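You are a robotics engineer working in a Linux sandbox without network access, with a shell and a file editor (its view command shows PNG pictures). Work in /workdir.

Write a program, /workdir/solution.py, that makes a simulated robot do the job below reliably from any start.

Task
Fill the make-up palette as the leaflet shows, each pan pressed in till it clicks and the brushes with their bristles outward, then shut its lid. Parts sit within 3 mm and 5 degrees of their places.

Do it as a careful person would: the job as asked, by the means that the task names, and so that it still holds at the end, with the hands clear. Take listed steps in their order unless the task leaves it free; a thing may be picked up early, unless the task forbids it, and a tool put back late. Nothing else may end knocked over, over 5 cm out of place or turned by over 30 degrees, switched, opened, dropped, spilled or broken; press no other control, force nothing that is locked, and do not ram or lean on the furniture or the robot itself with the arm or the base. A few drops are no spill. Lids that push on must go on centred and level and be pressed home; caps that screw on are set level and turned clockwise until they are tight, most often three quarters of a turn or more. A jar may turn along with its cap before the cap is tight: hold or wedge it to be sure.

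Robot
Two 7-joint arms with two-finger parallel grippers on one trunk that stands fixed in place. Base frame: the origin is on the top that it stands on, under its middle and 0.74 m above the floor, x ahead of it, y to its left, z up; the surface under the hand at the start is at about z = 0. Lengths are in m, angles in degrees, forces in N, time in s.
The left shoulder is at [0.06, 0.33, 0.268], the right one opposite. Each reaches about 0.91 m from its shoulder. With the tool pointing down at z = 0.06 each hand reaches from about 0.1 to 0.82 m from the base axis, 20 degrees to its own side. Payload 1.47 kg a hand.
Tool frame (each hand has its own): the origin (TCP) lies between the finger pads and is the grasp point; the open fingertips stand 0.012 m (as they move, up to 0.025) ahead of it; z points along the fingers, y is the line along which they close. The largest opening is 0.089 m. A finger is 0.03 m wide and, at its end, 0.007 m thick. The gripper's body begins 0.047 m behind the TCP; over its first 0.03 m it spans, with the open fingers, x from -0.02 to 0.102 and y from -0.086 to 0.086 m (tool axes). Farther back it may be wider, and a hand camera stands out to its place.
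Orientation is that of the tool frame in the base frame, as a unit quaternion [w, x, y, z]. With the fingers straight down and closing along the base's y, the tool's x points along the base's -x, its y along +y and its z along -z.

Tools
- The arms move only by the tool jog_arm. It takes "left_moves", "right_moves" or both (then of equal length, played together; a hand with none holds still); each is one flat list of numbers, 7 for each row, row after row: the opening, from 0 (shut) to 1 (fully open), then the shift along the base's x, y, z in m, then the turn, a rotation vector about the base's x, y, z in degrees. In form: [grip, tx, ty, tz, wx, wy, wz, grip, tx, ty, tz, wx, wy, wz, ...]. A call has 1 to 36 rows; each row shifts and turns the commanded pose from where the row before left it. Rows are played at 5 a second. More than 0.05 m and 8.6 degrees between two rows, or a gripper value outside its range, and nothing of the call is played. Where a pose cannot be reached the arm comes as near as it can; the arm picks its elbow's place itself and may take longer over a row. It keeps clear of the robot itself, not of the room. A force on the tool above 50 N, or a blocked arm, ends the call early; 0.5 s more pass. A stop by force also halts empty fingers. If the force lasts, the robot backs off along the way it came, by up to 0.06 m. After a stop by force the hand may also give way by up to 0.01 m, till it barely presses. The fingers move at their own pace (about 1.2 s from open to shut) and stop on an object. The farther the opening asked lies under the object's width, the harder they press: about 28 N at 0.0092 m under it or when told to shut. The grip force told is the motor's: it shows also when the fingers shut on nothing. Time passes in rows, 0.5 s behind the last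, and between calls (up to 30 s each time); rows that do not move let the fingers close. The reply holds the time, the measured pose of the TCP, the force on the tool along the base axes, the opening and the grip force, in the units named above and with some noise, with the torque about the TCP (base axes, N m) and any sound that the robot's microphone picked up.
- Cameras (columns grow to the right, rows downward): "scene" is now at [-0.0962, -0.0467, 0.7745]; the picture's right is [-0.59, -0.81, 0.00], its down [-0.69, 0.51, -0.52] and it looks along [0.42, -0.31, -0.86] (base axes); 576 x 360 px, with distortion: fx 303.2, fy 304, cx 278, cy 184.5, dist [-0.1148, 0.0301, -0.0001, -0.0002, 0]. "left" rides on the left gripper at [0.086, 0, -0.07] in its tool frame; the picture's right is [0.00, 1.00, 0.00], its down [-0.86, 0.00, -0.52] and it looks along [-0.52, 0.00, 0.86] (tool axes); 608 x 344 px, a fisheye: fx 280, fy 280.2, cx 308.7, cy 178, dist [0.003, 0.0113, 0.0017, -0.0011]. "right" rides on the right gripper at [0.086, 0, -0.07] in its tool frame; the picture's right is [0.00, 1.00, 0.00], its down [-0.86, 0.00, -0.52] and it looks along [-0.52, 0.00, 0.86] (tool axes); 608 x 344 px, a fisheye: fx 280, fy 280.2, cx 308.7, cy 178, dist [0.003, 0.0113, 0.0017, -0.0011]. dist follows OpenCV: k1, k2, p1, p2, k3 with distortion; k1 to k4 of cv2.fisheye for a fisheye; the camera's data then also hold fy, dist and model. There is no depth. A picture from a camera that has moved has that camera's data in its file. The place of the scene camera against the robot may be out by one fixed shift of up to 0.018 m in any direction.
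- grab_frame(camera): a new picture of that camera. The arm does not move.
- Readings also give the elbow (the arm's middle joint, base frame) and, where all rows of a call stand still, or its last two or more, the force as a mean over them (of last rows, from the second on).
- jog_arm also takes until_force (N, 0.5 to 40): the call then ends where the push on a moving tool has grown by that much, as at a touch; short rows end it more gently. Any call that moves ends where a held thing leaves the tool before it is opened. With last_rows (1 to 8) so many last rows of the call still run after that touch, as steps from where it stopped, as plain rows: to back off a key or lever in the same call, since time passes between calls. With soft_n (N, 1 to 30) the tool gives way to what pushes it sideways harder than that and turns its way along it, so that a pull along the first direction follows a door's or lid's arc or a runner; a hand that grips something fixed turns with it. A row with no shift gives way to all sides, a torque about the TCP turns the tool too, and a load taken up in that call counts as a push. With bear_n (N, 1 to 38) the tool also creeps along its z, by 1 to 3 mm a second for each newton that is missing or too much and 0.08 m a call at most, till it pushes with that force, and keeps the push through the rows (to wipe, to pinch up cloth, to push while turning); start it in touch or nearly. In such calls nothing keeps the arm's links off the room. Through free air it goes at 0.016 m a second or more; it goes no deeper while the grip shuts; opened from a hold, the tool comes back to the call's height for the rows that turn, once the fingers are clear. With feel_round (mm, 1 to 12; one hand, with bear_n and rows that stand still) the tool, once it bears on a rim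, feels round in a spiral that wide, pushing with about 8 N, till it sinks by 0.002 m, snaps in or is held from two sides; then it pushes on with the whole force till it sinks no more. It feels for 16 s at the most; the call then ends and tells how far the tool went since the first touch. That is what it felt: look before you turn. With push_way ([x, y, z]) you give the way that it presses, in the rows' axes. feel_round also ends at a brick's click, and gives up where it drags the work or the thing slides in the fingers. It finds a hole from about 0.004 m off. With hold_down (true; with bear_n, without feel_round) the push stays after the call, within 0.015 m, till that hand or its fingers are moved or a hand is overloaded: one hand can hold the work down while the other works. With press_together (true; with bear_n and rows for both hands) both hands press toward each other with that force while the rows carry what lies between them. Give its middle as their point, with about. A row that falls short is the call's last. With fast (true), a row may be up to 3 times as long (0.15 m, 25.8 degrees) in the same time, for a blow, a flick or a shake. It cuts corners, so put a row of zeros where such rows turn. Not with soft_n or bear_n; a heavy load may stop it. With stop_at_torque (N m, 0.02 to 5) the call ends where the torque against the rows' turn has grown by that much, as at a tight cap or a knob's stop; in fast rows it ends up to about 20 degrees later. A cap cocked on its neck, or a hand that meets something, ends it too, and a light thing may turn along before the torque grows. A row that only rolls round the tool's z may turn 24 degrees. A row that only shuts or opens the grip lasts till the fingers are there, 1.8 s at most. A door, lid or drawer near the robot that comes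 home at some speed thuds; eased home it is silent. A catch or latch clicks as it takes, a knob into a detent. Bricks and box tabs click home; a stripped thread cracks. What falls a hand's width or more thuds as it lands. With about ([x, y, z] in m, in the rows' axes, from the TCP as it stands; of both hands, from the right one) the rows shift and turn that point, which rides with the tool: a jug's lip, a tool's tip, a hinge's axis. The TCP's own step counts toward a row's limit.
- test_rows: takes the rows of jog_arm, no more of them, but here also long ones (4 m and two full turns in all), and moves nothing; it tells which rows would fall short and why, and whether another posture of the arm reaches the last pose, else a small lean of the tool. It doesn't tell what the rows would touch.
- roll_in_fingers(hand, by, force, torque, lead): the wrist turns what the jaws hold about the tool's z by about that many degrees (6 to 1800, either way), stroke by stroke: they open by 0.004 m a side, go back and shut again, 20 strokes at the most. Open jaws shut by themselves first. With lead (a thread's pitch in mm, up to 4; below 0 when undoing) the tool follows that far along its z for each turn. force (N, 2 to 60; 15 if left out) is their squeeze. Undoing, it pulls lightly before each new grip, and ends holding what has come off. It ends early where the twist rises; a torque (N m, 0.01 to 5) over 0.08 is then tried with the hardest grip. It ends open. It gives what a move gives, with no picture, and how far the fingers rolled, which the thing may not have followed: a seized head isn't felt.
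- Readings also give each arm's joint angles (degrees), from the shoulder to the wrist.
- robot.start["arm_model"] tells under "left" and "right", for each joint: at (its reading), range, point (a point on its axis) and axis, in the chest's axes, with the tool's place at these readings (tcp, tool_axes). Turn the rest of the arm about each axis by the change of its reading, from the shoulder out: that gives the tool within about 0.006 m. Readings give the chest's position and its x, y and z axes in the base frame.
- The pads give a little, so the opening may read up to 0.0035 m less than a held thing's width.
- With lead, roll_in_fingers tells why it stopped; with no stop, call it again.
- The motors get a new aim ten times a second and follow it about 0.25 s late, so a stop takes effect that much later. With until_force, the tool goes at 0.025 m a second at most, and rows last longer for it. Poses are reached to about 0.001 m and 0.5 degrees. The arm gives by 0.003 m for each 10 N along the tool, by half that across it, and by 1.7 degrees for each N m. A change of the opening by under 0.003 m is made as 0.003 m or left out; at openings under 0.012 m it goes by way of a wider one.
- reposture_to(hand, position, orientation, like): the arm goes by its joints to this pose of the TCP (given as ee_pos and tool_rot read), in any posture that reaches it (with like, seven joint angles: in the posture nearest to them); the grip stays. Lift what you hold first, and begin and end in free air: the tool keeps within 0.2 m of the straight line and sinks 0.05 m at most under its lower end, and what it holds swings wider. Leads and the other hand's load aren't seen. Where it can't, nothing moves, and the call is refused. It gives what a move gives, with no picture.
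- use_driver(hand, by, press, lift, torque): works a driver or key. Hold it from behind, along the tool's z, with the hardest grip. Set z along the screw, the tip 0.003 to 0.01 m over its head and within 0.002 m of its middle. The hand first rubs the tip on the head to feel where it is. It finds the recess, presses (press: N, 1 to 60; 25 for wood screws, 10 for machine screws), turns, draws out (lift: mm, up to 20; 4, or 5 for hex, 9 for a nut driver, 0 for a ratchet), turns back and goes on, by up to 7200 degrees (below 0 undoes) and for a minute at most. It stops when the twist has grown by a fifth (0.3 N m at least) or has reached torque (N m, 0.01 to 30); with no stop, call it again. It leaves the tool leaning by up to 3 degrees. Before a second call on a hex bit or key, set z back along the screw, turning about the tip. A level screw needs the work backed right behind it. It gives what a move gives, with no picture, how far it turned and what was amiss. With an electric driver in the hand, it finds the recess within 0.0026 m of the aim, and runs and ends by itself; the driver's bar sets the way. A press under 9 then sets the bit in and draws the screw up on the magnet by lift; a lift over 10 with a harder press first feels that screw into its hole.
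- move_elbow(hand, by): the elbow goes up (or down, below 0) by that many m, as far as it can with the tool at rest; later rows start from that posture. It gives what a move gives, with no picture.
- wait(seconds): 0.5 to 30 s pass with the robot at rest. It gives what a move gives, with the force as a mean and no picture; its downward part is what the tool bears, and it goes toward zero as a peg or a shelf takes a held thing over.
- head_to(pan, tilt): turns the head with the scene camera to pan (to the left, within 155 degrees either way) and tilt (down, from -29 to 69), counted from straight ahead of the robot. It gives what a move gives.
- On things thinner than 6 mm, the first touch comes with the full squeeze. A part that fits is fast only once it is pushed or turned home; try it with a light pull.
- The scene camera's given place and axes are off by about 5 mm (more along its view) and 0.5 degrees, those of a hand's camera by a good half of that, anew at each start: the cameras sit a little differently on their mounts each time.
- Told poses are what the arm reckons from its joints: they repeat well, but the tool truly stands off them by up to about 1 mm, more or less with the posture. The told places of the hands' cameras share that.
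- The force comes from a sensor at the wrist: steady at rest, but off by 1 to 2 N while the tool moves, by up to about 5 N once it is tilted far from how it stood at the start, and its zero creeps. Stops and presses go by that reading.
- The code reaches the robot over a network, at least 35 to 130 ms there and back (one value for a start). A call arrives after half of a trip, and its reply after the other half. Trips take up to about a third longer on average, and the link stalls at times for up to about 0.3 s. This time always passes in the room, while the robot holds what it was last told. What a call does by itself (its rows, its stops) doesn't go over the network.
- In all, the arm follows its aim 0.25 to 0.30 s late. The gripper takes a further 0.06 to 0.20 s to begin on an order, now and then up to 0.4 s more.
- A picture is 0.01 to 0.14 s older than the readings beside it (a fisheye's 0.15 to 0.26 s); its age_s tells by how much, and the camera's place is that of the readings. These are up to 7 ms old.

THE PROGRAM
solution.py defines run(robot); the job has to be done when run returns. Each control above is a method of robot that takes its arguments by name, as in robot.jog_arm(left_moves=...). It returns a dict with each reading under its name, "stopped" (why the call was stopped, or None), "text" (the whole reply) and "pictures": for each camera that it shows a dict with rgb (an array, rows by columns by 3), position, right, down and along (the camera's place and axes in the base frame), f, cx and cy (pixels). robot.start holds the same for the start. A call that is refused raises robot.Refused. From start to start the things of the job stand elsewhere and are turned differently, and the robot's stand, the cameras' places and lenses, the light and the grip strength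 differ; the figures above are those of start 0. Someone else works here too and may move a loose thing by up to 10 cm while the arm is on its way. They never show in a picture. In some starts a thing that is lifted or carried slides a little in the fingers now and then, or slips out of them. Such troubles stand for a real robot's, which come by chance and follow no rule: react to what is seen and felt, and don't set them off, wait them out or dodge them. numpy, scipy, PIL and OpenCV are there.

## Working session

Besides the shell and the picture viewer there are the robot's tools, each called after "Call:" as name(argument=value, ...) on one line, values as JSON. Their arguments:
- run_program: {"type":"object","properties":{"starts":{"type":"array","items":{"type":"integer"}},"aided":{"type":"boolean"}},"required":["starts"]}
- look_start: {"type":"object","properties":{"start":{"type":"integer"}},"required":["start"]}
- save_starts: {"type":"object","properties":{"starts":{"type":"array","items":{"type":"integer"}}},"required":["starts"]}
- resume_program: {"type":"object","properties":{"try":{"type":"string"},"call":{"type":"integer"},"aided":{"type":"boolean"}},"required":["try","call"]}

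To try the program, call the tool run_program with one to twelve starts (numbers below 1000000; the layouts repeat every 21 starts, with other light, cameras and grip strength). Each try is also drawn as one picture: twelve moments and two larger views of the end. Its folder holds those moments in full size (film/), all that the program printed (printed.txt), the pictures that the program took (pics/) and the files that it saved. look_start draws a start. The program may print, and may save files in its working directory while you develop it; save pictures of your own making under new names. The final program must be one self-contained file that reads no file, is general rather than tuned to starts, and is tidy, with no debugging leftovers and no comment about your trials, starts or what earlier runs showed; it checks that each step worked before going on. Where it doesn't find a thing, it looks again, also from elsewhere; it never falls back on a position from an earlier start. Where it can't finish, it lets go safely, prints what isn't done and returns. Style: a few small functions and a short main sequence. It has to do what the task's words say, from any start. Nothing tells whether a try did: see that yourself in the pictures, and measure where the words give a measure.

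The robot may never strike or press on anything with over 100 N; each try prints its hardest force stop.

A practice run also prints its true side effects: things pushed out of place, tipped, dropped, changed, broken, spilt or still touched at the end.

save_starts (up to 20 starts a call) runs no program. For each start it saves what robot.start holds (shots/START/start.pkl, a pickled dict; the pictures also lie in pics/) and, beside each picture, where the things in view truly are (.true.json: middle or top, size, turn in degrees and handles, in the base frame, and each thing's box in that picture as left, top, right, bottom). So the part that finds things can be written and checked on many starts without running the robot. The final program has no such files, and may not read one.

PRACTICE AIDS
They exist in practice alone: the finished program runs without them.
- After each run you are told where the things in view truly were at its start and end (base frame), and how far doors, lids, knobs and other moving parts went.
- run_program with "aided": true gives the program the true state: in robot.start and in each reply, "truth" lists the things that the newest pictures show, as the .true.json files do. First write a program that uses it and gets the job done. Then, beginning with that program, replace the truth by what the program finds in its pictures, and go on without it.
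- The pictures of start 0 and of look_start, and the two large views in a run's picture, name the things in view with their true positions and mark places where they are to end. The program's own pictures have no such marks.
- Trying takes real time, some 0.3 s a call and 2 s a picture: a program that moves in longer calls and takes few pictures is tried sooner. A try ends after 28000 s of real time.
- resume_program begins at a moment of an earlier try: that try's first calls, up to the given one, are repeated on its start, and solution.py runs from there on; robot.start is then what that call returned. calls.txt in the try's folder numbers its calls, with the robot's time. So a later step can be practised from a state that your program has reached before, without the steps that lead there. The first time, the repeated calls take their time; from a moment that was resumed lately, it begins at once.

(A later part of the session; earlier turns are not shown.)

```bash
cd /workdir && cat src/d_arm.py src/e_view.py src/f_find.py
```

```text
# ---------------------------------------------------------------- moving

STIFFNESS = 1400
# An arm that presses down gives way outward, by this share of its reach for each metre that it is told to go on.
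SPLAY = .57


def hops(hand, a, b):
    """Cut a straight joint move into pieces in which the tool stays near a straight line."""
    for count in itertools.count(int(max(abs(b - a)[:6].max() / 1.4, abs(b - a)[6] / 2.8)) + 1):
        tcp = link_frames(hand, np.linspace(a, b, 8 * count + 1))[0][:, 7]
        pieces = [tcp[i:i + 9] for i in range(0, 8 * count, 8)]
        if all(np.linalg.norm(p - np.linspace(p[0], p[-1], 9), axis=1).max() < .12
               and min(p[0, 2], p[-1, 2]) - p[:, 2].min() < .025 for p in pieces):
            return np.linspace(a, b, count + 1)[1:]


@dataclass
class Held:
    """A part in a hand: the grip that took it, its foot and spheres in the tool frame, and the way back."""
    take: 'Grip'
    foot: np.ndarray
    spheres: list
    way_back: list


class Arms:
    """Both arms: one works while the other stays parked."""

    def __init__(self, robot, world):
        self.robot, self.world, self.reading = robot, world, {}
        self.opening = {hand: MAX_OPENING for hand in HANDS}
        self.retreat = {hand: [] for hand in HANDS}
        self.refused = []
        self.held = None
        self.sounds = 0
        self.mount = {camera: np.zeros(6) for camera in (*HANDS, 'scene')}
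        self.note(robot.start)

    def note(self, reply):
        self.reading = reply
        self.sounds += any(word in str(reply.get('heard')) for word in ('snap', 'click'))
        for hand in HANDS:
            angles = JOINT_SIGN[hand] * np.array(reply[hand + '_joint angles']) + JOINT_ZERO
            self.world.posture[hand] = np.radians(angles)
        if self.held and (self.width(self.held.take.hand) < .005 or 'left the tool' in str(reply.get('stopped'))):
            take, self.held = self.held.take, None
            p, R = self.pose(take.hand)
            self.world.last_seen, self.retreat[take.hand] = p, [(p + .015 * Z - .02 * R[:, 2], R)]
            raise Failed(f'{take.part.name} slipped out')
        return reply

    def pose(self, hand):
        w, *xyz = self.reading[hand + '_tool_rot']
        return np.array(self.reading[hand + '_ee_pos']), Rotation.from_quat([*xyz, w]).as_matrix()

    def width(self, hand):
        return self.reading[hand + '_width']

    def jog(self, hand, poses=(), opening=None, step=.04, **stops):
        """Move the TCP straight through poses; with none, only the fingers move."""
        if opening is not None:
            self.opening[hand] = opening
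        moves = [] if poses else [np.zeros(6)]
        for (p0, R0), (p1, R1) in itertools.pairwise([self.pose(hand), *poses]):
            turn = Rotation.from_matrix(R1 @ R0.T).as_rotvec(degrees=True)
            count = int(max(np.linalg.norm(p1 - p0) / step, np.linalg.norm(turn) / 8)) + 1
            moves += [np.r_[p1 - p0, turn] / count] * count
        rows = [[self.opening[hand] / MAX_OPENING, *move.tolist()] for move in moves]
        for start in range(0, len(rows), 36):
            try:
                reply = self.note(self.robot.jog_arm(**{hand + '_moves': sum(rows[start:start + 36], [])}, **stops))
            except self.robot.Refused as reason:
                raise Failed(reason) from None
            if reply['stopped']:
                break
        return reply

    def check_way(self, hand, poses, skip):
        """Make sure that the whole arm would stay clear if it were jogged through poses; gives the last posture."""
        track = follow(hand, self.world.posture[hand][None], poses)[:, 0]
        spare = self.world.clearance(hand, track, hand_spheres(self.width(hand)), skip, self.world.posture)
        if (spare.min(0) < -SLACK - (.004, .003, .006, .002, .006)).any() or not within_range(track).all():
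            self.world.shunned.append(track[-1])
            raise Failed(f'the way of the {hand} arm is not clear')
        return track[-1]

    def glide(self, hand, poses, skip, **stops):
        """Jog through poses along a checked way, and see that the hand has got there or met the force asked."""
        last = self.check_way(hand, poses, skip)
        reply = self.jog(hand, poses, **stops)
        if not (stops and reply['stopped']) and np.linalg.norm(self.pose(hand)[0] - poses[-1][0]) > .004:
            self.world.shunned.append(last)
            raise Failed(f'the {hand} arm fell short')
        return reply

    def touch(self, hand, pose, force):
        """Lower the tool slowly to a little under a pose, until it meets that force; how far above the pose it rests."""
        p, R = pose
        beyond = (.004 + force / STIFFNESS) * (Z + SPLAY * (p - BASE[hand]) * (1, 1, 0) * (force > 10))
        self.jog(hand, [(p + .008 * Z, R), pose, (p - beyond, R)], step=.002, until_force=force)
        return self.pose(hand)[0][2] - p[2]

    def nearest(self, hand, poses):
        p, R = self.pose(hand)
        return np.argmin([np.linalg.norm(point - p) + .05 * np.linalg.norm(axes - R) for point, axes in poses])

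    def retrace(self, hand, poses, opening=None):
        """Jog on through poses from the one that is nearest."""
        self.jog(hand, poses[self.nearest(hand, poses):], opening)

    def back_off(self, hand, opening=None):
        """Go back the way that the hand has come down."""
        poses, self.retreat[hand] = self.retreat[hand], []
        if poses:
            self.retrace(hand, poses, opening)

    def hop(self, hand, q):
        """Go straight by the joints to a posture; tells whether the arm has got there."""
        p, R = tool_pose(hand, q)
        x, y, z, w = Rotation.from_matrix(R).as_quat()
        like = (np.degrees(q) - JOINT_ZERO) * JOINT_SIGN[hand]
        try:
            reply = self.note(self.robot.reposture_to(hand=hand, position=p.tolist(),
                                                      orientation=[w, x, y, z], like=like.tolist()))
        except self.robot.Refused:
            self.refused.append((self.world.posture[hand], q))
            return False
        if reply['stopped']:
            raise Failed(reply['stopped'])
        origins = link_frames(hand, [q, self.world.posture[hand]])[0]
        return abs(origins[0] - origins[1]).max() < .04 and abs(self.world.posture[hand] - q).max() < .6

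    def travel(self, hand, goal):
        """Go by the joints to a posture, around everything known; plan anew where the arm strays or refuses."""
        self.refused = []
        self.world.shunned.append(goal)
        for _ in range(3):
            path = self.world.route(hand, goal, hand_spheres(self.width(hand)), self.refused)
            if path is None:
                break
            if all(self.hop(hand, q) for a, b in itertools.pairwise(path) for q in hops(hand, a, b)):
                self.world.shunned.pop()
                return
        raise Failed(f'the {hand} arm found no way')

    def parked(self, hand):
        return abs(self.world.posture[hand] - PARK[hand])[:6].max() < .15

    def park(self, hand):
        if not self.parked(hand):
            self.travel(hand, np.r_[PARK[hand][:6], self.world.posture[hand][6]])

    def go(self, hand, goal, opening=None):
        """Park the other arm and travel with the fingers a little open, then set them to an opening."""
        self.park(HANDS[hand == 'left'])
        opening = self.width(hand) if opening is None else opening
        if abs(max(opening, .018) - self.width(hand)) > .002:
            self.jog(hand, opening=max(opening, .018))
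        self.travel(hand, goal)
        if opening < .01:
            self.jog(hand, opening=opening)

    def look(self, camera):
        """A picture, once the arms have come to rest."""
        self.note(self.robot.wait(seconds=.6))
        screens = []
        if camera in HANDS:
            p, R = self.pose(camera)
            spheres = np.vstack([hand_spheres(self.width(camera)), *(self.held.spheres if self.held else [])])
            screens = np.c_[p + spheres[:, :3] @ R.T, spheres[:, 3]][spheres[:, 2] > -.06]
        return View(self.robot.grab_frame(camera=camera)['pictures'][camera], self.mount[camera], screens)


# ---------------------------------------------------------------- pictures

LEAFLET_SLOPE = 3.0
CAMERA_AT = np.array([.086, 0, -.07])
# Logarithms of red, green and blue to lightness, saturation and hue; the wood's grain leaves the hue alone.
TONE = np.float32([(.3, .5, .2), (.45, .44, -.89), (.89, -1.34, .45)])


class View:
    """A picture as tones against the table's wood; mount corrects its camera's place, screens are spheres before it."""

    def __init__(self, picture, mount=np.zeros(6), screens=()):
        self.picture, self.mount, self.screens = picture, mount, list(screens)
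        self.told = np.array([picture[axis] for axis in ('right', 'down', 'along')]).T
        self.rgb = cv2.GaussianBlur(np.float32(picture['rgb']), (0, 0), .7)
        tone = np.log(self.rgb + 8) @ TONE.T
        smooth, lit = cv2.GaussianBlur(tone, (0, 0), 1.3), self.rgb[..., 0] > 45
        warm = smooth[lit & (smooth[..., 1] > .14)]
        counts, *edges = np.histogram2d(warm[:, 1], warm[:, 2], 50, ((.1, .6), (-.25, .25)), weights=warm[:, 1] ** 2)
        peak = np.unravel_index(ndimage.gaussian_filter(counts, 1.5).argmax(), counts.shape)
        usual = np.median(warm[np.hypot(warm[:, 1] - edges[0][peak[0]], warm[:, 2] - edges[1][peak[1]]) < .06], 0)
        self.tone, smooth = tone - usual, smooth - usual
        self.level = float(np.exp(usual[0]))
        self.wood = np.uint8(lit & (smooth[..., 0] > -.7) & (abs(smooth[..., 1]) < .17) & (abs(smooth[..., 2]) < .035))

    @property
    def position(self):
        return self.picture['position'] + self.told @ self.mount[:3]

    def project(self, points):
        lens = self.picture
        x, y, z = np.moveaxis((points - self.position) @ self.told @ rot(self.mount[3:]), -1, 0)
        k, radius = lens['dist'], np.hypot(x, y) + 1e-9
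        angle = np.arctan2(radius, z)
        if lens['model'] == 'fisheye':
            bent = angle * np.polyval([*k[::-1], 1], np.minimum(angle, 1.5) ** 2)
        else:
            slope = np.tan(np.minimum(angle, 1.1))
            bent = slope * np.polyval([k[4], k[1], k[0], 1], slope ** 2)
        return np.stack([lens['cx'] + lens['f'] * bent * x / radius, lens['cy'] + lens['fy'] * bent * y / radius], -1)

    def covers(self, pixels, border=1):
        return ((pixels > border) & (pixels < np.array(self.wood.shape[::-1]) - 1 - border)).all(-1)

    def hides(self, points, screens=()):
        """Which points lie behind the gripper, or behind further spheres."""
        spheres = np.reshape([*self.screens, *screens], (-1, 4))
        centres = spheres[:, :3] - self.position
        along = unit(points - self.position) @ centres.T
        return (((centres ** 2).sum(1) - along ** 2 < (1.25 * spheres[:, 3] + .002) ** 2) & (along > 0)).any(1)

    def sample(self, image, points):
        return pixels_at(image, self.project(points))


def pixels_at(image, pixels):
    """The image at fractional pixels; zero outside it."""
    values = cv2.remap(image, np.float32(pixels).reshape(len(pixels), -1, 2), None, cv2.INTER_LINEAR)
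    return values.reshape(pixels.shape[:-1] + image.shape[2:])


def find_wall(views, way, needed):
    """How far the table's wood reaches in a direction, where it meets a wall: the farthest that so many views show."""
    table, ends = grid(np.array([-.08, -1.1, 0]), .004, (250, 330, 1))[:, :, 0], []
    for view in views:
        wood = ndimage.binary_opening(view.sample(view.wood, table), np.ones((5, 5)))
        farthest = np.where(wood, table @ way, 0).max(abs(way).argmax())
        if farthest.max() > .3:
            ends.append(np.percentile(farthest[farthest > .3], 90))
    if len(ends) < needed:
        raise Failed('the table is not in view')
    return sorted(ends)[-needed]


def find_heights(views):
    """How high things may stand: all is free from the lowest point up through which the table has been seen."""
    tops, hidden = grid(GRID_CORNER, GRID_STEP, (*GRID_SHAPE[:2], 1))[:, :, 0], np.ones(GRID_SHAPE[:2], bool)
    insides = [cv2.distanceTransform(view.wood, cv2.DIST_L2, 3) for view in views]
    for _ in range(GRID_SHAPE[2]):
        for view, inside in zip(views, insides):
            points, margin = tops[hidden], .007 if view.picture['model'] == 'fisheye' else .03
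            needed = margin * view.picture['f'] / np.linalg.norm(points - view.position, axis=-1)
            hidden[hidden] = view.sample(inside, points) <= np.maximum(needed, 4)
        tops[hidden, 2] += GRID_STEP
    heights = ndimage.grey_closing(tops[..., 2], 2)
    leaflets = ndimage.binary_dilation(ndimage.binary_opening(heights > .3, np.ones((9, 15))), iterations=8)
    for row in range(1, len(heights)):
        slope = np.where(leaflets[row] & (heights[row - 1] < .3), LEAFLET_SLOPE * GRID_STEP, np.inf)
        heights[row] = np.minimum(heights[row], heights[row - 1] + slope)
    return heights


# ---------------------------------------------------------------- finding the palette

MOUNT_DOUBT = np.array([.002, .002, .004, .005, .005, .005])
BLOOM = -.15
REACHES = np.array([.012, .008, .005, .003, .003, .0015])


def rectangle(half, spacing):
    """Points along a rectangle's sides and the outward direction at each."""
    points, outward = [], []
    for way, side in itertools.product((0, 1), (-1, 1)):
        length = half[1 - way] - spacing
        for along in np.linspace(-length, length, int(2 * length / spacing) + 1):
            outward.append(side * (X, Y)[way])
            points.append(outward[-1] * half[way] + along * (Y, X)[way])
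    return np.array(points), np.array(outward)


def seek_edges(view, points, ways, reach, clear):
    """The first clear edge in the picture, going each way across each point: pixels, normals and contrast."""
    pixels = view.project(points)
    normals = unit(view.project(points + 1e-3 * np.cross(Z, ways)) - pixels) @ [[0, 1], [-1, 0]]
    spans = ((view.project(points + reach * ways) - pixels) * normals).sum(1, keepdims=True) + 1
    steps = np.arange(-1, 1.001, .25 / np.ceil(spans.max() + 1)) * np.ceil(spans.max() + 1)
    profile = pixels_at(view.rgb, pixels[:, None] + steps[:, None] * normals[:, None])
    change = np.linalg.norm(profile[:, 8:] - profile[:, :-8], axis=2) / view.level
    peaks = change * (change == ndimage.maximum_filter1d(change, 7)) * (abs(steps[4:-4]) < spans - .25)
    first = (peaks >= clear * peaks.max(1, keepdims=True)).argmax(1)
    contrast = peaks[np.arange(len(first)), first]
    weight = np.maximum(change - .75 * contrast[:, None], 1e-9) * (abs(np.arange(change.shape[1]) - first[:, None]) < 5)
    pixels = pixels + (weight @ steps[4:-4] / weight.sum(1))[:, None] * normals
    return pixels, normals, contrast * view.covers(pixels, 4)


def soften(errors, scale):
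    """Errors for a fit in which the far-off ones count little."""
    return scale * np.arcsinh(errors / scale)


def palette_edges(view, palette, fitted, reach):
    """Points in sight on the deck's outline and the fitted parts, in the palette's frame, and the edges seen there."""
    points, outward = rectangle(PALETTE_SIZE / 2, .003)
    points[:, 2] = PALETTE_SIZE[2]
    to_camera = (view.position - palette.foot) @ rot_z(palette.yaw) - points
    screens = [sphere for name in fitted for sphere in place_of(name, palette).spheres()]
    side_hidden = (to_camera * outward).sum(1) < .1 * to_camera[:, 2]
    lines = [(points, outward, side_hidden & ~view.hides(palette.at(points), screens), np.full(len(points), .3))]
    for name in fitted:
        place = place_of(name, replace(palette, foot=np.zeros(3), yaw=0))
        points, outward = face_outline(place.shape)
        points = place.at(points)
        lines.append((points, outward @ rot_z(place.yaw).T, ~view.hides(palette.at(points)), np.full(len(points), .5)))
    points, outward, seen, clear = (np.concatenate(column) for column in zip(*lines))
    to_camera = (view.position - palette.foot) @ rot_z(palette.yaw) - points
    seen &= view.covers(view.project(palette.at(points)), 6) & (abs((to_camera * outward).sum(1)) < to_camera[:, 2])
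    edges = seek_edges(view, palette.at(points), outward @ rot_z(palette.yaw).T, reach, clear[:, None] if reach < .004 else 1)
    return [values[seen] for values in (points, outward, *edges)]


def fit_palette(views, palette, fitted=(), unsure=.012, calibrate=False):
    """The palette's pose that suits its edges in the views; the share that agree in the worse direction, and in all.

    The given pose may be off by about unsure. With calibrate, the views, all of one camera, get that camera's true
    mount. Without, the height is left a little free, which takes up what is amiss in the camera's."""
    def moved(values):
        foot = np.r_[palette.foot[:2] + values[:2], 0 if calibrate else values[3]]
        return replace(palette, foot=foot, yaw=palette.yaw + values[2])

    def errors(values):
        for view in views * calibrate:
            view.mount = values[3:]
        return np.concatenate([((view.project(moved(values).at(points)) - pixels) * normals).sum(1) - BLOOM
                               for view, (points, _, pixels, normals, _) in zip(views, edges)])

    values = np.r_[0, 0, 0, views[0].mount if calibrate else 0]
    doubt = np.r_[unsure * np.array([1, 1, 12]), MOUNT_DOUBT if calibrate else .001]
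    for reach in REACHES[REACHES < 4 * unsure]:
        edges = [palette_edges(view, moved(values), fitted, reach) for view in views]
        found = np.concatenate([edge[4] for edge in edges]) > FAINT
        values = least_squares(lambda v: np.r_[soften(errors(v), 150 * reach) * found, v / doubt], values, x_scale=.01).x
    tolerance = .4 + .0005 * views[0].picture['f'] / np.linalg.norm(views[0].position - palette.foot)
    agree, ways = found & (abs(errors(values)) < tolerance), abs(np.concatenate([edge[1] for edge in edges])[:, :2])
    return moved(values), ((agree @ ways + 4) / (ways.sum(0) + 4)).min(), (agree.sum() + 4) / (len(agree) + 4)


def spot_palette(views, wall):
    """The palette roughly: a dark rectangle of its size in the wood; its hinge may be on either side. Or None."""
    step = .004
    table = grid(np.array([-.05, wall, PALETTE_SIZE[2] / 2]), step, (170, 300, 1))[:, :, 0]
    wood = np.any([view.sample(view.wood, table) for view in views], 0)
    dark = np.any([view.sample(view.tone, table)[..., 0] < -.5 for view in views], 0) & ~wood
    patch, found = grid(np.array([-.16, -.16, 0]), step, (81, 81, 1))[:, :, 0], []
    for yaw in np.radians(np.arange(0, 180, 3)):
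        beyond = np.concatenate([side * (patch @ rot_z(yaw))[..., :2] - PALETTE_SIZE[:2] / 2 for side in (-1, 1)], 2)
        strips = [(beyond.argmax(2) == side) & (abs(beyond.max(2) - .009) < .005) for side in range(4)]
        inside = mean_over(beyond.max(2) < 0)
        score = cv2.filter2D(np.float32(~wood), -1, inside) ** 6 * np.minimum(2 * cv2.filter2D(np.float32(dark), -1, inside), 1) ** 3
        score *= np.prod([cv2.filter2D(np.float32(wood), -1, mean_over(strip)) for strip in strips], 0)
        found.append((score.max(), yaw, table.reshape(-1, 3)[score.argmax()]))
    score, yaw, middle = max(found, key=lambda best: best[0])
    return Thing('palette', 'palette', middle * (1, 1, 0), yaw) if score > .15 else None


def mean_over(mask):
    return np.float32(mask / mask.sum())


def hinge_signs(views, palette):
    """How well the golden knuckles show where the hinge should be, and the wood paler behind the lid."""
    hinge, axes = lid_frame(palette, LID_OPEN)
    knuckles = palette.at(HINGE + np.outer([-.08, -.07, -.06, .06, .07, .08], X))
    plate = hinge + grid(np.array([-.1, -.12, LID_DEPTH]), .01, (21, 11, 1))[:, :, 0] @ axes.T
    behind = [view.sample(view.tone, plate)[view.sample(view.wood, plate) > 0, 1] for view in views]
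    return np.mean([view.sample(view.tone, knuckles)[:, 1] for view in views]) - 2 * np.concatenate([[0], *behind]).mean()
```

```bash
cd /workdir && cat src/f_parts.py src/g_plan.py
```

```text
# ---------------------------------------------------------------- finding the parts

FAINT = .04
GREY = np.array([0, -.33, -.01])
TONES = {'champagne': (.34, -.15, -.02), 'gilt': (-.07, .49, -.18), 'copper': (-.24, .49, .27),
         'cocoa': (-.69, -.02, .19), 'plum': (-.5, -.65, .65), 'petal': (.12, -.23, .44),
         'frost': (.47, -.34, -.02), 'slate': (-.3, -.37, -.01), 'moss': (-.33, .13, -.58),
         'lagoon': (-.32, -.77, -.91), 'navy': (-.62, -.94, .08), 'poppy': (-.54, .09, .94),
         'pink brush': (.13, -.22, .27), 'white brush': (.4, -.27, -.01)}
# The face of one colour on top of each shape: its size, its middle along the part, and how much of its box it fills.
FACES = {'square': ((.0285, .0285), 0, 1), 'round': ((.0405, .0405), 0, .785),
         'brush': ((.0675, .0097), -.0163, 1), 'upended': ((.03, .0115), 0, 1)}
SYMMETRY = {'square': np.pi / 2, 'round': 1e-9, 'brush': 2 * np.pi, 'upended': np.pi}
UNLIKE = 20
CIRCLE = rot_z(np.linspace(0, 2 * np.pi, 36)) @ X


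def colour_misfit(name, tone):
    """How ill a tone suits a part, allowing for the clear lid, which greys what lies behind it."""
    colour, clear = np.array(TONES[name]) - GREY, np.linspace(.35, 1.1, 16)[:, None]
    doubt = np.array([.1, .04, .025]) + .1 * abs(colour)
    return ((((tone - GREY - clear * colour) / doubt) ** 2).sum(1) + (3 * (1 - clear[:, 0])) ** 2).min()


def tin_misfit(tone):
    """How ill a tone suits bare tin, which is grey and as light as what it mirrors."""
    return 2.2 + (min(tone[0] + .25, 0) / .1) ** 2 + (((tone - GREY)[1:] / (.07, .045)) ** 2).sum()


def patches(view, corner, step, size, shapes):
    """Patches of even colour, at the corner's height, like a face of these shapes: shape, misfit, middle and turn."""
    tone, found = view.sample(view.tone, grid(corner, step, (*size, 1))[:, :, 0]), []
    finder = cv2.MSER_create(5, int(2.5e-4 / step ** 2), int(1.7e-3 / step ** 2), .6, 0)
    for channel, gain in enumerate((100, 130, 130)):
        for region in finder.detectRegions(np.uint8(np.clip(128 + gain * tone[..., channel], 0, 255)))[0]:
            _, sides, angle = cv2.minAreaRect(np.ascontiguousarray(region[:, ::-1]))
            extent = (np.sort(sides)[::-1] + .5) * step
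            for shape in shapes:
                face, _, fill = FACES[shape]
                misfit = (((extent - face) / (.002 + .04 * np.array(face))) ** 2).sum()
                misfit += ((len(region) * step ** 2 / extent.prod() - fill) / .1) ** 2
                if misfit < 12:
                    yaw = np.radians(angle + 90 * (sides[1] > sides[0]))
                    found.append((shape, misfit, corner + step * np.r_[region.mean(0)[::-1], 0], yaw))
    return sorted(found, key=lambda patch: patch[1])


def face_tone(view, shape, middle, yaw):
    """A face's tone, its lightness taken against the wood round it, and the share of wood there."""
    face = np.r_[FACES[shape][0], 0]
    inside, ring = (middle + (CIRCLE * size) @ rot_z(yaw).T for size in (face / 4, face * .7 + (.012, .012, 0)))
    wood = view.sample(view.wood, ring) > 0
    shade = np.median(view.sample(view.tone, ring)[wood, 0]) if wood.mean() > .2 else 0
    return np.median(view.sample(view.tone, inside), 0) - shade * X, wood.mean()


def face_outline(shape):
    """Points round a part's top face, in its frame, and the outward direction at each."""
    face, offset, _ = FACES[shape]
    if shape == 'round':
        outward = rot_z(np.linspace(0, 2 * np.pi, 48, endpoint=False)) @ X
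        points = outward * face[0] / 2
    else:
        points, outward = rectangle(np.array(face) / 2, .002)
    return points + (offset, 0, SIZES[shape][2]), outward


def fit_face(view, part):
    """The part moved so that its top face suits the view, and the share of that outline that shows."""
    points, outward = face_outline(part.shape)
    scale = view.picture['f'] / np.linalg.norm(view.position - part.foot)

    def moved(values):
        return replace(part, foot=part.foot + (*values[:2], 0), yaw=part.yaw + values[2])

    def misfit(values):
        errors = ((view.project(moved(values).at(points)) - pixels) * normals).sum(1) + values[3] * 100
        return np.r_[soften(errors, .5) * (contrast > FAINT), values[2:] / (1, .003)]

    values = np.zeros(4)
    for reach in (.003, .0015):
        guess = moved(values)
        pixels, normals, contrast = seek_edges(view, guess.at(points), outward @ rot_z(guess.yaw).T, reach, .5)
        values = least_squares(misfit, values, x_scale=.01).x
    return moved(values), ((abs(misfit(values)[:-2]) < soften(.6 + .0003 * scale, .5)) & (contrast > FAINT)).mean()


def bristles(view, middle, yaw):
    """How golden the line beyond a brush handle's end is, and how much it stands out from both its sides."""
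    lines = middle + grid(np.array([.037, -.011, -.003]), np.array([.002, .011, 0]), (13, 3, 1))[:, :, 0] @ rot_z(yaw).T
    left, line, right = view.sample(view.tone, lines).swapaxes(0, 1)
    signs = np.minimum(abs(line - left).sum(1), abs(line - right).sum(1))
    signs[:6] += 2 * (line[:6, 1] - line[:6, 2])
    return (signs * ~view.hides(lines[:, 1])).mean()


def facing(view, shape, middle, yaw, trust=0):
    """A face's turn; a brush's is reversed where its other end looks more like the bristles."""
    return yaw + np.pi * (shape == 'brush' and bristles(view, middle, yaw + np.pi) > bristles(view, middle, yaw) + trust)


def part_under(name, shape, middle, yaw):
    """The part on the table whose face has that middle."""
    return Thing(name, shape, middle * (1, 1, 0) - FACES[shape][1] * rot_z(yaw) @ X, yaw)


def spot_parts(view, world):
    """What a view may show on the bare table: (worth, part) for each patch and each part that it resembles."""
    spots, taken = [], []
    for shape, _, middle, yaw in patches(view, np.array([-.1, world.wall, .011]), .00125, (580, 920), list(FACES)[:3]):
        if any(np.linalg.norm(middle - other) < .015 for other in taken):
            continue
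        tone, wood = face_tone(view, shape, middle, yaw)
        misfits = {name: colour_misfit(name, tone) for name in LEAFLET if LEAFLET[name][0] == shape}
        if wood < .45 or min(misfits.values()) > UNLIKE or not view.covers(view.project(middle), 20):
            continue
        part, share = fit_face(view, part_under('', shape, middle, facing(view, shape, middle, yaw)))
        if share > .55 and box_distance(part.foot, world.palette.box()) > 0:
            taken.append(middle)
            nearness = min(view.position[2] / np.linalg.norm(view.position - part.foot) ** 2, 4)
            spots += [(nearness * share ** 2 * np.exp(-misfit / 6), replace(part, name=name))
                      for name, misfit in misfits.items() if misfit < UNLIKE]
    return spots


def name_parts(spots):
    """Each part that the spots show, where the views agree best."""
    found = {}
    votes = [(sum(w for w, other in spots if other.name == part.name and np.linalg.norm(other.foot - part.foot) < .02)
              + worth, part) for worth, part in spots]
    for vote, part in sorted(votes, key=lambda pair: -pair[0]):
        free = all(np.linalg.norm(part.foot - other.foot) > .018 for other in found.values())
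        if vote > .5 and part.name not in found and free:
            found[part.name] = part
    return found


def spot_near(view, expected):
    """A part as a close view shows it about where it is expected, or None."""
    name, shape, top = expected.name, expected.shape, face_middle(expected)
    guesses = [(middle, expected.yaw + wrap(yaw - expected.yaw, min(SYMMETRY[shape], np.pi)))
               for _, _, middle, yaw in patches(view, top - (.08, .08, 0), .001, (160, 160), [shape])
               if np.linalg.norm(middle - top) < .025][:3]
    fits = [fit_face(view, part_under(name, shape, middle, facing(view, shape, middle, yaw, .15)))
            for middle, yaw in (*guesses, (top, expected.yaw))]
    part, share = max(fits, key=lambda fit: fit[1])
    if share < .55 or colour_misfit(name, face_tone(view, shape, face_middle(part), part.yaw)[0]) > UNLIKE:
        return None
    return replace(part, yaw=expected.yaw + wrap(part.yaw - expected.yaw, SYMMETRY[shape]))


def face_middle(part):
    return part.at((FACES[part.shape][1], 0, part.size[2]))


@dataclass
class Sightline:
    """From a camera to a patch: its shape and turn, and how ill it suits a part's face and its bare tin."""
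    origin: np.ndarray
    way: np.ndarray
    shape: str
    yaw: float
    misfits: np.ndarray

    def off(self, point):
        return np.cross(self.way, point - self.origin)


def sightlines(view, name, near):
    """The lines to the patches near a point that look like a part, whichever side of it is up."""
    own, lines = LEAFLET[name][0], []
    for shape, misfit, middle, yaw in patches(view, np.r_[near[:2] - .2, .02], .001, (400, 400),
                                              [own, 'upended'][:1 + (own == 'square')]):
        tone = face_tone(view, shape, middle, yaw)[0]
        colour = colour_misfit(name, tone) if shape == own else np.inf, np.inf if own == 'brush' else tin_misfit(tone)
        if min(colour) < UNLIKE and all(np.linalg.norm(line.off(middle)) > .005 for line in lines if line.shape == shape):
            lines.append(Sightline(view.position, unit(middle - view.position), shape, facing(view, shape, middle, yaw),
                                   misfit + np.minimum(colour, 2 * UNLIKE)))
    return lines


def meeting(lines):
    """The point nearest to some sightlines."""
    across = [np.eye(3) - np.outer(line.way, line.way) for line in lines]
    return np.linalg.solve(sum(across), sum(plane @ line.origin for plane, line in zip(across, lines)))


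def locate(world, name, lines):
    """The part where the best sightlines meet, at whatever height and with whichever side up; or None."""
    found, known = [], [face_middle(part) for part in world.parts.values()]
    for a, b in itertools.combinations(lines, 2):
        if a.shape != b.shape or np.linalg.norm(np.cross(a.way, b.way)) < .25:
            continue
        top, period = meeting([a, b]), SYMMETRY[a.shape]
        if np.linalg.norm(a.off(top)) > .002 or abs(wrap(b.yaw - a.yaw, period)) >= .3:
            continue
        agreeing = [line for line in lines if line.shape == a.shape and np.linalg.norm(line.off(top)) < .003
                    and abs(wrap(line.yaw - a.yaw, period)) < .3]
        top, misfits = meeting(agreeing), sum(line.misfits for line in agreeing)
        part = part_under(name, a.shape, top, a.yaw + wrap(b.yaw - a.yaw, period) / 2)
        height, on_palette = top[2] - part.size[2], box_distance(part.foot, world.palette.box()) < 0
        if (SEAT * on_palette - .004 < height < .035 and world.around(top[None] + .05 * Z)[0] > 0
                and all(np.linalg.norm(top - other) > .008 for other in known)):
            stray = on_palette or height > .004 or box_distance(part.foot, world.under_lid()) < 0
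            part = replace(part, foot=part.foot + max(height, 0) * stray * Z, stray=stray, flipped=misfits.argmin() == 1)
            found.append((misfits.min() - UNLIKE * len(agreeing), part))
    cost, part = min(found, key=lambda pair: pair[0], default=(0, None))
    return part if cost < -UNLIKE else None


# ---------------------------------------------------------------- choosing how to take hold

PLACING_LEANS = np.radians([0, 15, -15, 30, 45])
FETCHING_LEANS = np.radians([0, 15, -15, 30, -30, 45, 55, 65])
TIPPING_LEANS = np.radians(np.linspace(60, -30, 13))
# Ways to carry: steps back along the fingers, the lift beyond that, and the bulge away from the arm's base.
CARRIES = ((0, 0, 0), (0, .02, 0), (0, .02, .08), (2, 0, 0), (2, .06, 0), (2, .03, .08), (2, .12, .03), (2, .06, -.08),
           (2, .2, .08))
GRIP_HEIGHT = .0055
PLAY = .008
HALF_TURNS, QUARTER_TURNS, ANY_TURNS = (np.radians(np.arange(0, 360, step)) for step in (180, 90, 15))
SQUARE_TURNS = {'square': QUARTER_TURNS, 'round': ANY_TURNS[::2], 'brush': HALF_TURNS, 'upended': HALF_TURNS}


@dataclass
class Grip:
    """How a hand gets at a part: the tool's turn against it, its lean, and the posture that it starts from."""
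    part: Thing
    hand: str
    turn: float
    lean: float
    cost: float
    posture: np.ndarray


@dataclass
class Plan:
    """The grips where a part lies and where it goes, and the TCP's poses from above the one to above the other."""
    take: Grip
    put: Grip
    carry: list

    @property
    def cost(self):
        return self.take.cost


def span(part, turn):
    """The part's width between fingers that are turned so against it."""
    return part.size[1] if part.shape == 'round' else abs(part.size[:2] * (np.sin(turn), np.cos(turn))).sum()


def grip_pose(part, turn, lean):
    """The TCP's pose where the pads hold the top of the part, their patch of contact over its middle."""
    R, side, slope = tool_axes(part.yaw + turn, lean), -1 if lean < 0 else 1, np.tan(abs(lean)) + 1e-6
    offset = min((part.size[2] - GRIP_HEIGHT) * (1 / slope - slope) / 3, PAD_HALF)
    corner = part.foot + GRIP_HEIGHT * Z + side * offset * rot_z(part.yaw + turn) @ X
    return corner - R @ (-side * PAD_HALF, 0, fingertip(span(part, turn))), R


def press_pose(part, turn, lean):
    """The TCP's pose where the shut fingertips bear on the middle of the part."""
    R = tool_axes(part.yaw + turn, lean)
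    return part.at(part.size[2] * Z) - R @ (-np.sign(lean) * PAD_HALF, 0, fingertip(0)), R


def approach(pose):
    """From where the camera has a look, along the fingers and then straight down to the pose."""
    p, R = pose
    return [(p + .015 * Z - back * R[:, 2], R) for back in (.06, .04, .02, 0)] + [pose]


def touched(*parts):
    """What the fingers may come close to when they hold a part."""
    return [part.name for part in parts] + ['palette'] * any(part.foot[2] > .004 for part in parts)


def grips(world, part, hand, lean, turns):
    """The ways in which a hand gets at a part, the best first."""
    found = []
    for turn in turns:
        gripper = hand_spheres(span(part, turn) + PLAY)
        way = world.reach(hand, approach(grip_pose(part, turn, lean)), gripper, touched(part))
        if way:
            found.append(Grip(part, hand, turn, lean, way[0] + 1.5 * abs(lean), way[1]))
    return sorted(found, key=lambda grip: grip.cost)


def carries(take, put):
    """Ways that keep a part level from above one grip to above another: round the arm's base, ever higher or wider."""
    down, into = (approach(grip_pose(grip.part, grip.turn, grip.lean))[2::-1] for grip in (take, put))
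    base, R0, R1 = BASE[take.hand], down[0][1], into[0][1]
    for back, lift, bulge in CARRIES:
        p0, p1 = down[back][0], into[back][0]
        a, b = complex(*(p0 - base)[:2]), complex(*(p1 - base)[:2])
        expected = np.angle(b / a) - (put.posture[6] - take.posture[6])
        turn = expected + wrap(Rotation.from_matrix(R1 @ R0.T).as_rotvec()[2] - expected)
        shares = np.linspace(0, 1, int(max((1.3 * abs(b - a) + 2 * abs(bulge)) / .03, abs(turn) / .13)) + 2)
        track = a * (b / a) ** shares
        track += bulge * np.sin(np.pi * shares) * track / abs(track)
        across = [(base + (point.real, point.imag, max(p0[2], p1[2]) + lift), rot_z(share * turn) @ R0)
                  for point, share in zip(track, shares)]
        ups = np.arange(0, lift, .03)
        yield [*down[:back], *((p0 + up * Z, R0) for up in ups), *across,
               *((p1 + up * Z, R1) for up in ups[::-1]), *into[:back][::-1]]


def plan_transfer(world, takes, puts):
    """The plan that joins the best suited of these grips by a clear carry, or None."""
    pairs = [(take, put) for take in takes for put in puts if take.part.shape != 'brush' or take.turn == put.turn]
    pairs.sort(key=lambda pair: pair[0].cost + pair[1].cost + .2 * abs(pair[0].posture - pair[1].posture) @ JOINT_WEIGHT)
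    for take, put in pairs[:4]:
        down, into = (approach(grip_pose(grip.part, grip.turn, grip.lean)) for grip in (take, put))
        gripper, skip = hand_spheres(span(take.part, take.turn) + PLAY), touched(take.part, put.part)
        load = np.vstack([gripper, take.part.spheres(*down[-1])]) + (0, 0, 0, .003)
        for carry in carries(take, put):
            if world.hand_fits(carry[1:-1] or carry, load, [take.part.name]) and (
                    way := world.reach(take.hand, down, gripper, skip, [*carry, *into])):
                return Plan(replace(take, cost=way[0] + 1.5 * abs(take.lean), posture=way[1]), put, carry)
    return None


def plan_fitting(world, part):
    """The best plan that takes a part straight to its place, or None."""
    place, plans, turns = place_of(part.name, world.palette), [], SQUARE_TURNS[part.shape]
    for lean, hand in itertools.product(PLACING_LEANS, HANDS[::-1]):
        takes = grips(world, part, hand, lean, turns)
        if takes and (plan := plan_transfer(world, takes, grips(world, place, hand, lean, turns))):
            plans.append(plan)
        if any(plan.cost < 1.8 + 1.5 * abs(lean) for plan in plans):
            break
    return min((plan for plan in plans if plan.cost < 5), key=lambda plan: plan.cost, default=None)


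def plan_pressing(world, name):
    """The first good grip with which a hand gets at a part's place, else the best; or None."""
    place, found = place_of(name, world.palette), []
    for lean, hand in itertools.product(PLACING_LEANS, HANDS):
        found += grips(world, place, hand, lean, SQUARE_TURNS[place.shape])
        if any(grip.cost < 2 for grip in found):
            break
    return min(found, key=lambda grip: grip.cost, default=None)


def plan_fetching(world, part):
    """Grips of any kind that get a part from where it lies, the best first."""
    found, square = [], SQUARE_TURNS[part.shape]
    for turns in (square, np.setdiff1d(ANY_TURNS, square))[:1 + (part.shape != 'brush')]:
        for lean in FETCHING_LEANS:
            found += [grip for hand in HANDS for grip in grips(world, part, hand, lean, turns)[:2]]
            if any(grip.cost < 2.5 for grip in found):
                return sorted(found, key=lambda grip: grip.cost)
    return sorted(found, key=lambda grip: grip.cost)


def tipping(part, turn, length, height):
    """For a quarter turn of a pan that is so long and high before the fingers: grip, arc in the air, and set-down."""
    yaw, axes = part.yaw + turn, [tool_axes(part.yaw + turn, lean) for lean in TIPPING_LEANS]
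    corner = part.foot + GRIP_HEIGHT * Z - max(length / 2 - .02, -.007) * rot_z(yaw) @ X
    p = corner - axes[0] @ (-PAD_HALF, 0, fingertip(span(part, turn)))
    middle = (part.foot + height / 2 * Z - p) @ axes[0]
    arc = [(part.foot + .038 * Z - R @ middle, R) for R in axes]
    return (p, axes[0]), arc, (part.foot + (length / 2 + .003) * Z - axes[-1] @ middle, axes[-1])


def tippings(part, turn):
    """The quarter turns that lay a pan on its other face; one lays an upended pan flat."""
    across, _, thick = SIZES[LEAFLET[part.name][0]]
    return [tipping(part, turn, *size) for size in ((across, thick), (thick, across))[part.shape == 'upended':]]


def plan_turning(world, part, turns=None):
    """The best grip that turns a pan over where it lies, or None."""
    found = []
    for hand, turn in itertools.product(HANDS, turns or SQUARE_TURNS[part.shape] + np.pi / 2):
        quarters = tippings(part, turn)
        onward = [pose for grip, arc, end in quarters for pose in (grip, *arc, end, *arc[::-1])]
        if way := world.reach(hand, approach(quarters[0][0]), hand_spheres(span(part, turn) + PLAY), [part.name], onward):
            found.append(Grip(part, hand, turn, TIPPING_LEANS[0], *way))
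    return min((grip for grip in found if grip.cost < 6), key=lambda grip: grip.cost, default=None)


def free_spots(world, part, apart):
    """Other places on the table with room for a part, the roomiest near the palette first."""
    spots = grid(np.array([.14, world.wall + .12, 0]), .02, (20, 45, 1)).reshape(-1, 3)
    room = world.elbow_room(part.name, spots)
    suits = (room > part.size[0] / 2 + .02) & (np.linalg.norm(spots - part.foot, axis=1) > .04)
    worth = np.where(suits, np.minimum(room, .08) - .1 * np.linalg.norm(spots - world.palette.foot, axis=1), -1)
    while worth.max() > -1:
        best = spots[worth.argmax()]
        yield best
        worth[np.linalg.norm(spots - best, axis=1) < apart] = -1


def plan_setting_down(world, take):
    """The plan that takes a part to a free spot from where it goes on to its place, or at least to one; or None."""
    options, part = [], take.part
    for spot in itertools.islice(free_spots(world, part, .07), 12):
        turned = (replace(part, foot=spot, yaw=part.yaw + turn) for turn in ANY_TURNS[::3])
        puts = [put for there in turned for put in grips(world, there, take.hand, take.lean, [take.turn])]
        if plan := plan_transfer(world, [take], puts):
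            onward = plan_fitting(world.with_lid(LID_OPEN), plan.put.part)
            options.append((plan.cost + (onward.cost if onward else 10), plan))
            if min(cost for cost, _ in options) < take.cost + 1.5 + .7 * len(options):
                break
    return min(options, key=lambda option: option[0])[1] if options else None


def plan_to_turning_place(world, takes):
    """The plan that takes a pan to a spot with the room for turning it over, or None."""
    part = takes[0].part
    for spot, yaw in itertools.product(free_spots(world, part, .035), ANY_TURNS[::2]):
        there = replace(part, foot=spot, yaw=yaw)
        turning = plan_turning(world.with_lid(LID_OPEN), there, [np.pi / 2])
        for take in takes if turning and turning.cost < 3.5 else ():
            puts = grips(world, there, take.hand, take.lean, take.turn + SQUARE_TURNS[part.shape])
            if (plan := plan_transfer(world, [take], puts)) and plan.cost < 4.5:
                return plan
    return None


def plan_aside(world, part):
    """The plan that takes a part, a stray also by its very top, to where it is easier to go on with; or None."""
    plans = []
    for higher in (0, .003)[:1 + part.stray]:
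        takes = plan_fetching(world, replace(part, foot=part.foot + higher * Z))[:4]
        if takes and part.flipped and (plan := plan_to_turning_place(world, takes)):
            return plan
        for plan in filter(None, (plan_setting_down(world, take) for take in takes)):
            if plan.cost < 4.5:
                return plan
            plans.append(plan)
    return min((plan for plan in plans if plan.cost < 8), key=lambda plan: plan.cost, default=None)


def plan_dragging(world, thing, shift):
    """The hand, its posture and its pressing pose for sliding a thing by a shift, with the thing and shift; or None."""
    skip = touched(thing) + world.fitted * (thing is world.palette)
    spot = replace(thing, foot=thing.foot + min(.008, thing.size[1] / 4) * unit(shift))
    for lean in FETCHING_LEANS:
        poses = [press_pose(spot, turn, lean) for turn in ANY_TURNS[::2]]
        if way := best_way(world, [(0, [*approach((p, R))[2:], (p + shift, R)], (p, R)) for p, R in poses], 0, skip):
            return *way, thing, shift
    return None


def plan_freeing(world, part):
    """The plan that drags a part a short way, if it can be to more room and toward the palette; or None."""
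    shifts = .05 * rot_z(ANY_TURNS[::2]) @ X
    ends = part.foot + shifts
    worth = np.minimum(world.elbow_room(part.name, ends), .04) - .3 * np.linalg.norm(ends - world.palette.foot, axis=1)
    return next(filter(None, (plan_dragging(world, part, shift) for shift in shifts[np.argsort(-worth)[:8]])), None)


def pinch_pose(palette, angle, side, slant, flip):
    """The TCP's pose where a corner of the pads holds a side wall of the lid, coming from its inside."""
    hinge, axes = lid_frame(palette, angle)
    R = axes @ np.array([[0, -1, 0], [np.sin(slant), 0, np.cos(slant)], [-np.cos(slant), 0, np.sin(slant)]])
    corner = hinge + axes @ (side * .121, .025 - LID_LENGTH, .007)
    return corner - R @ (-PAD_HALF, 0, fingertip(.003)), R @ rot_z(flip)


def pinch_poses(palette, start, end, *how):
    """Up to the lid's side wall, along with it from one angle to the other, and off it."""
    arc = [pinch_pose(palette, angle, *how) for angle in np.linspace(start, end, int(abs(end - start) / .1) + 2)]
    before, after = ((p - .035 * R[:, 2], R) for p, R in (arc[0], arc[-1]))
    return [before, *arc, after]


def push_poses(palette, start, along, yaw, lean):
    """The shut fingertips from behind the raised lid along its arc until it nearly lies on the palette."""
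    R, tips = tool_axes(palette.yaw + yaw, lean), []
    for angle in np.linspace(start + .3, .15, 16):
        hinge, axes = lid_frame(palette, angle)
        tips.append(hinge + axes @ (along, .025 - LID_LENGTH, LID_DEPTH))
    return [(tip - fingertip(0) * R[:, 2], R) for tip in (tips[0] + .04 * Z, *tips)]


def best_way(world, options, opening, skip):
    """The cheapest of (extra cost, poses, key) for either hand: hand, first posture and key; or None."""
    ways = [(extra + way[0], hand, way[1], key) for extra, poses, key in options for hand in HANDS
            if (way := world.reach(hand, poses, hand_spheres(opening), skip))]
    return min(ways, key=lambda way: way[0])[1:] if ways else None
```

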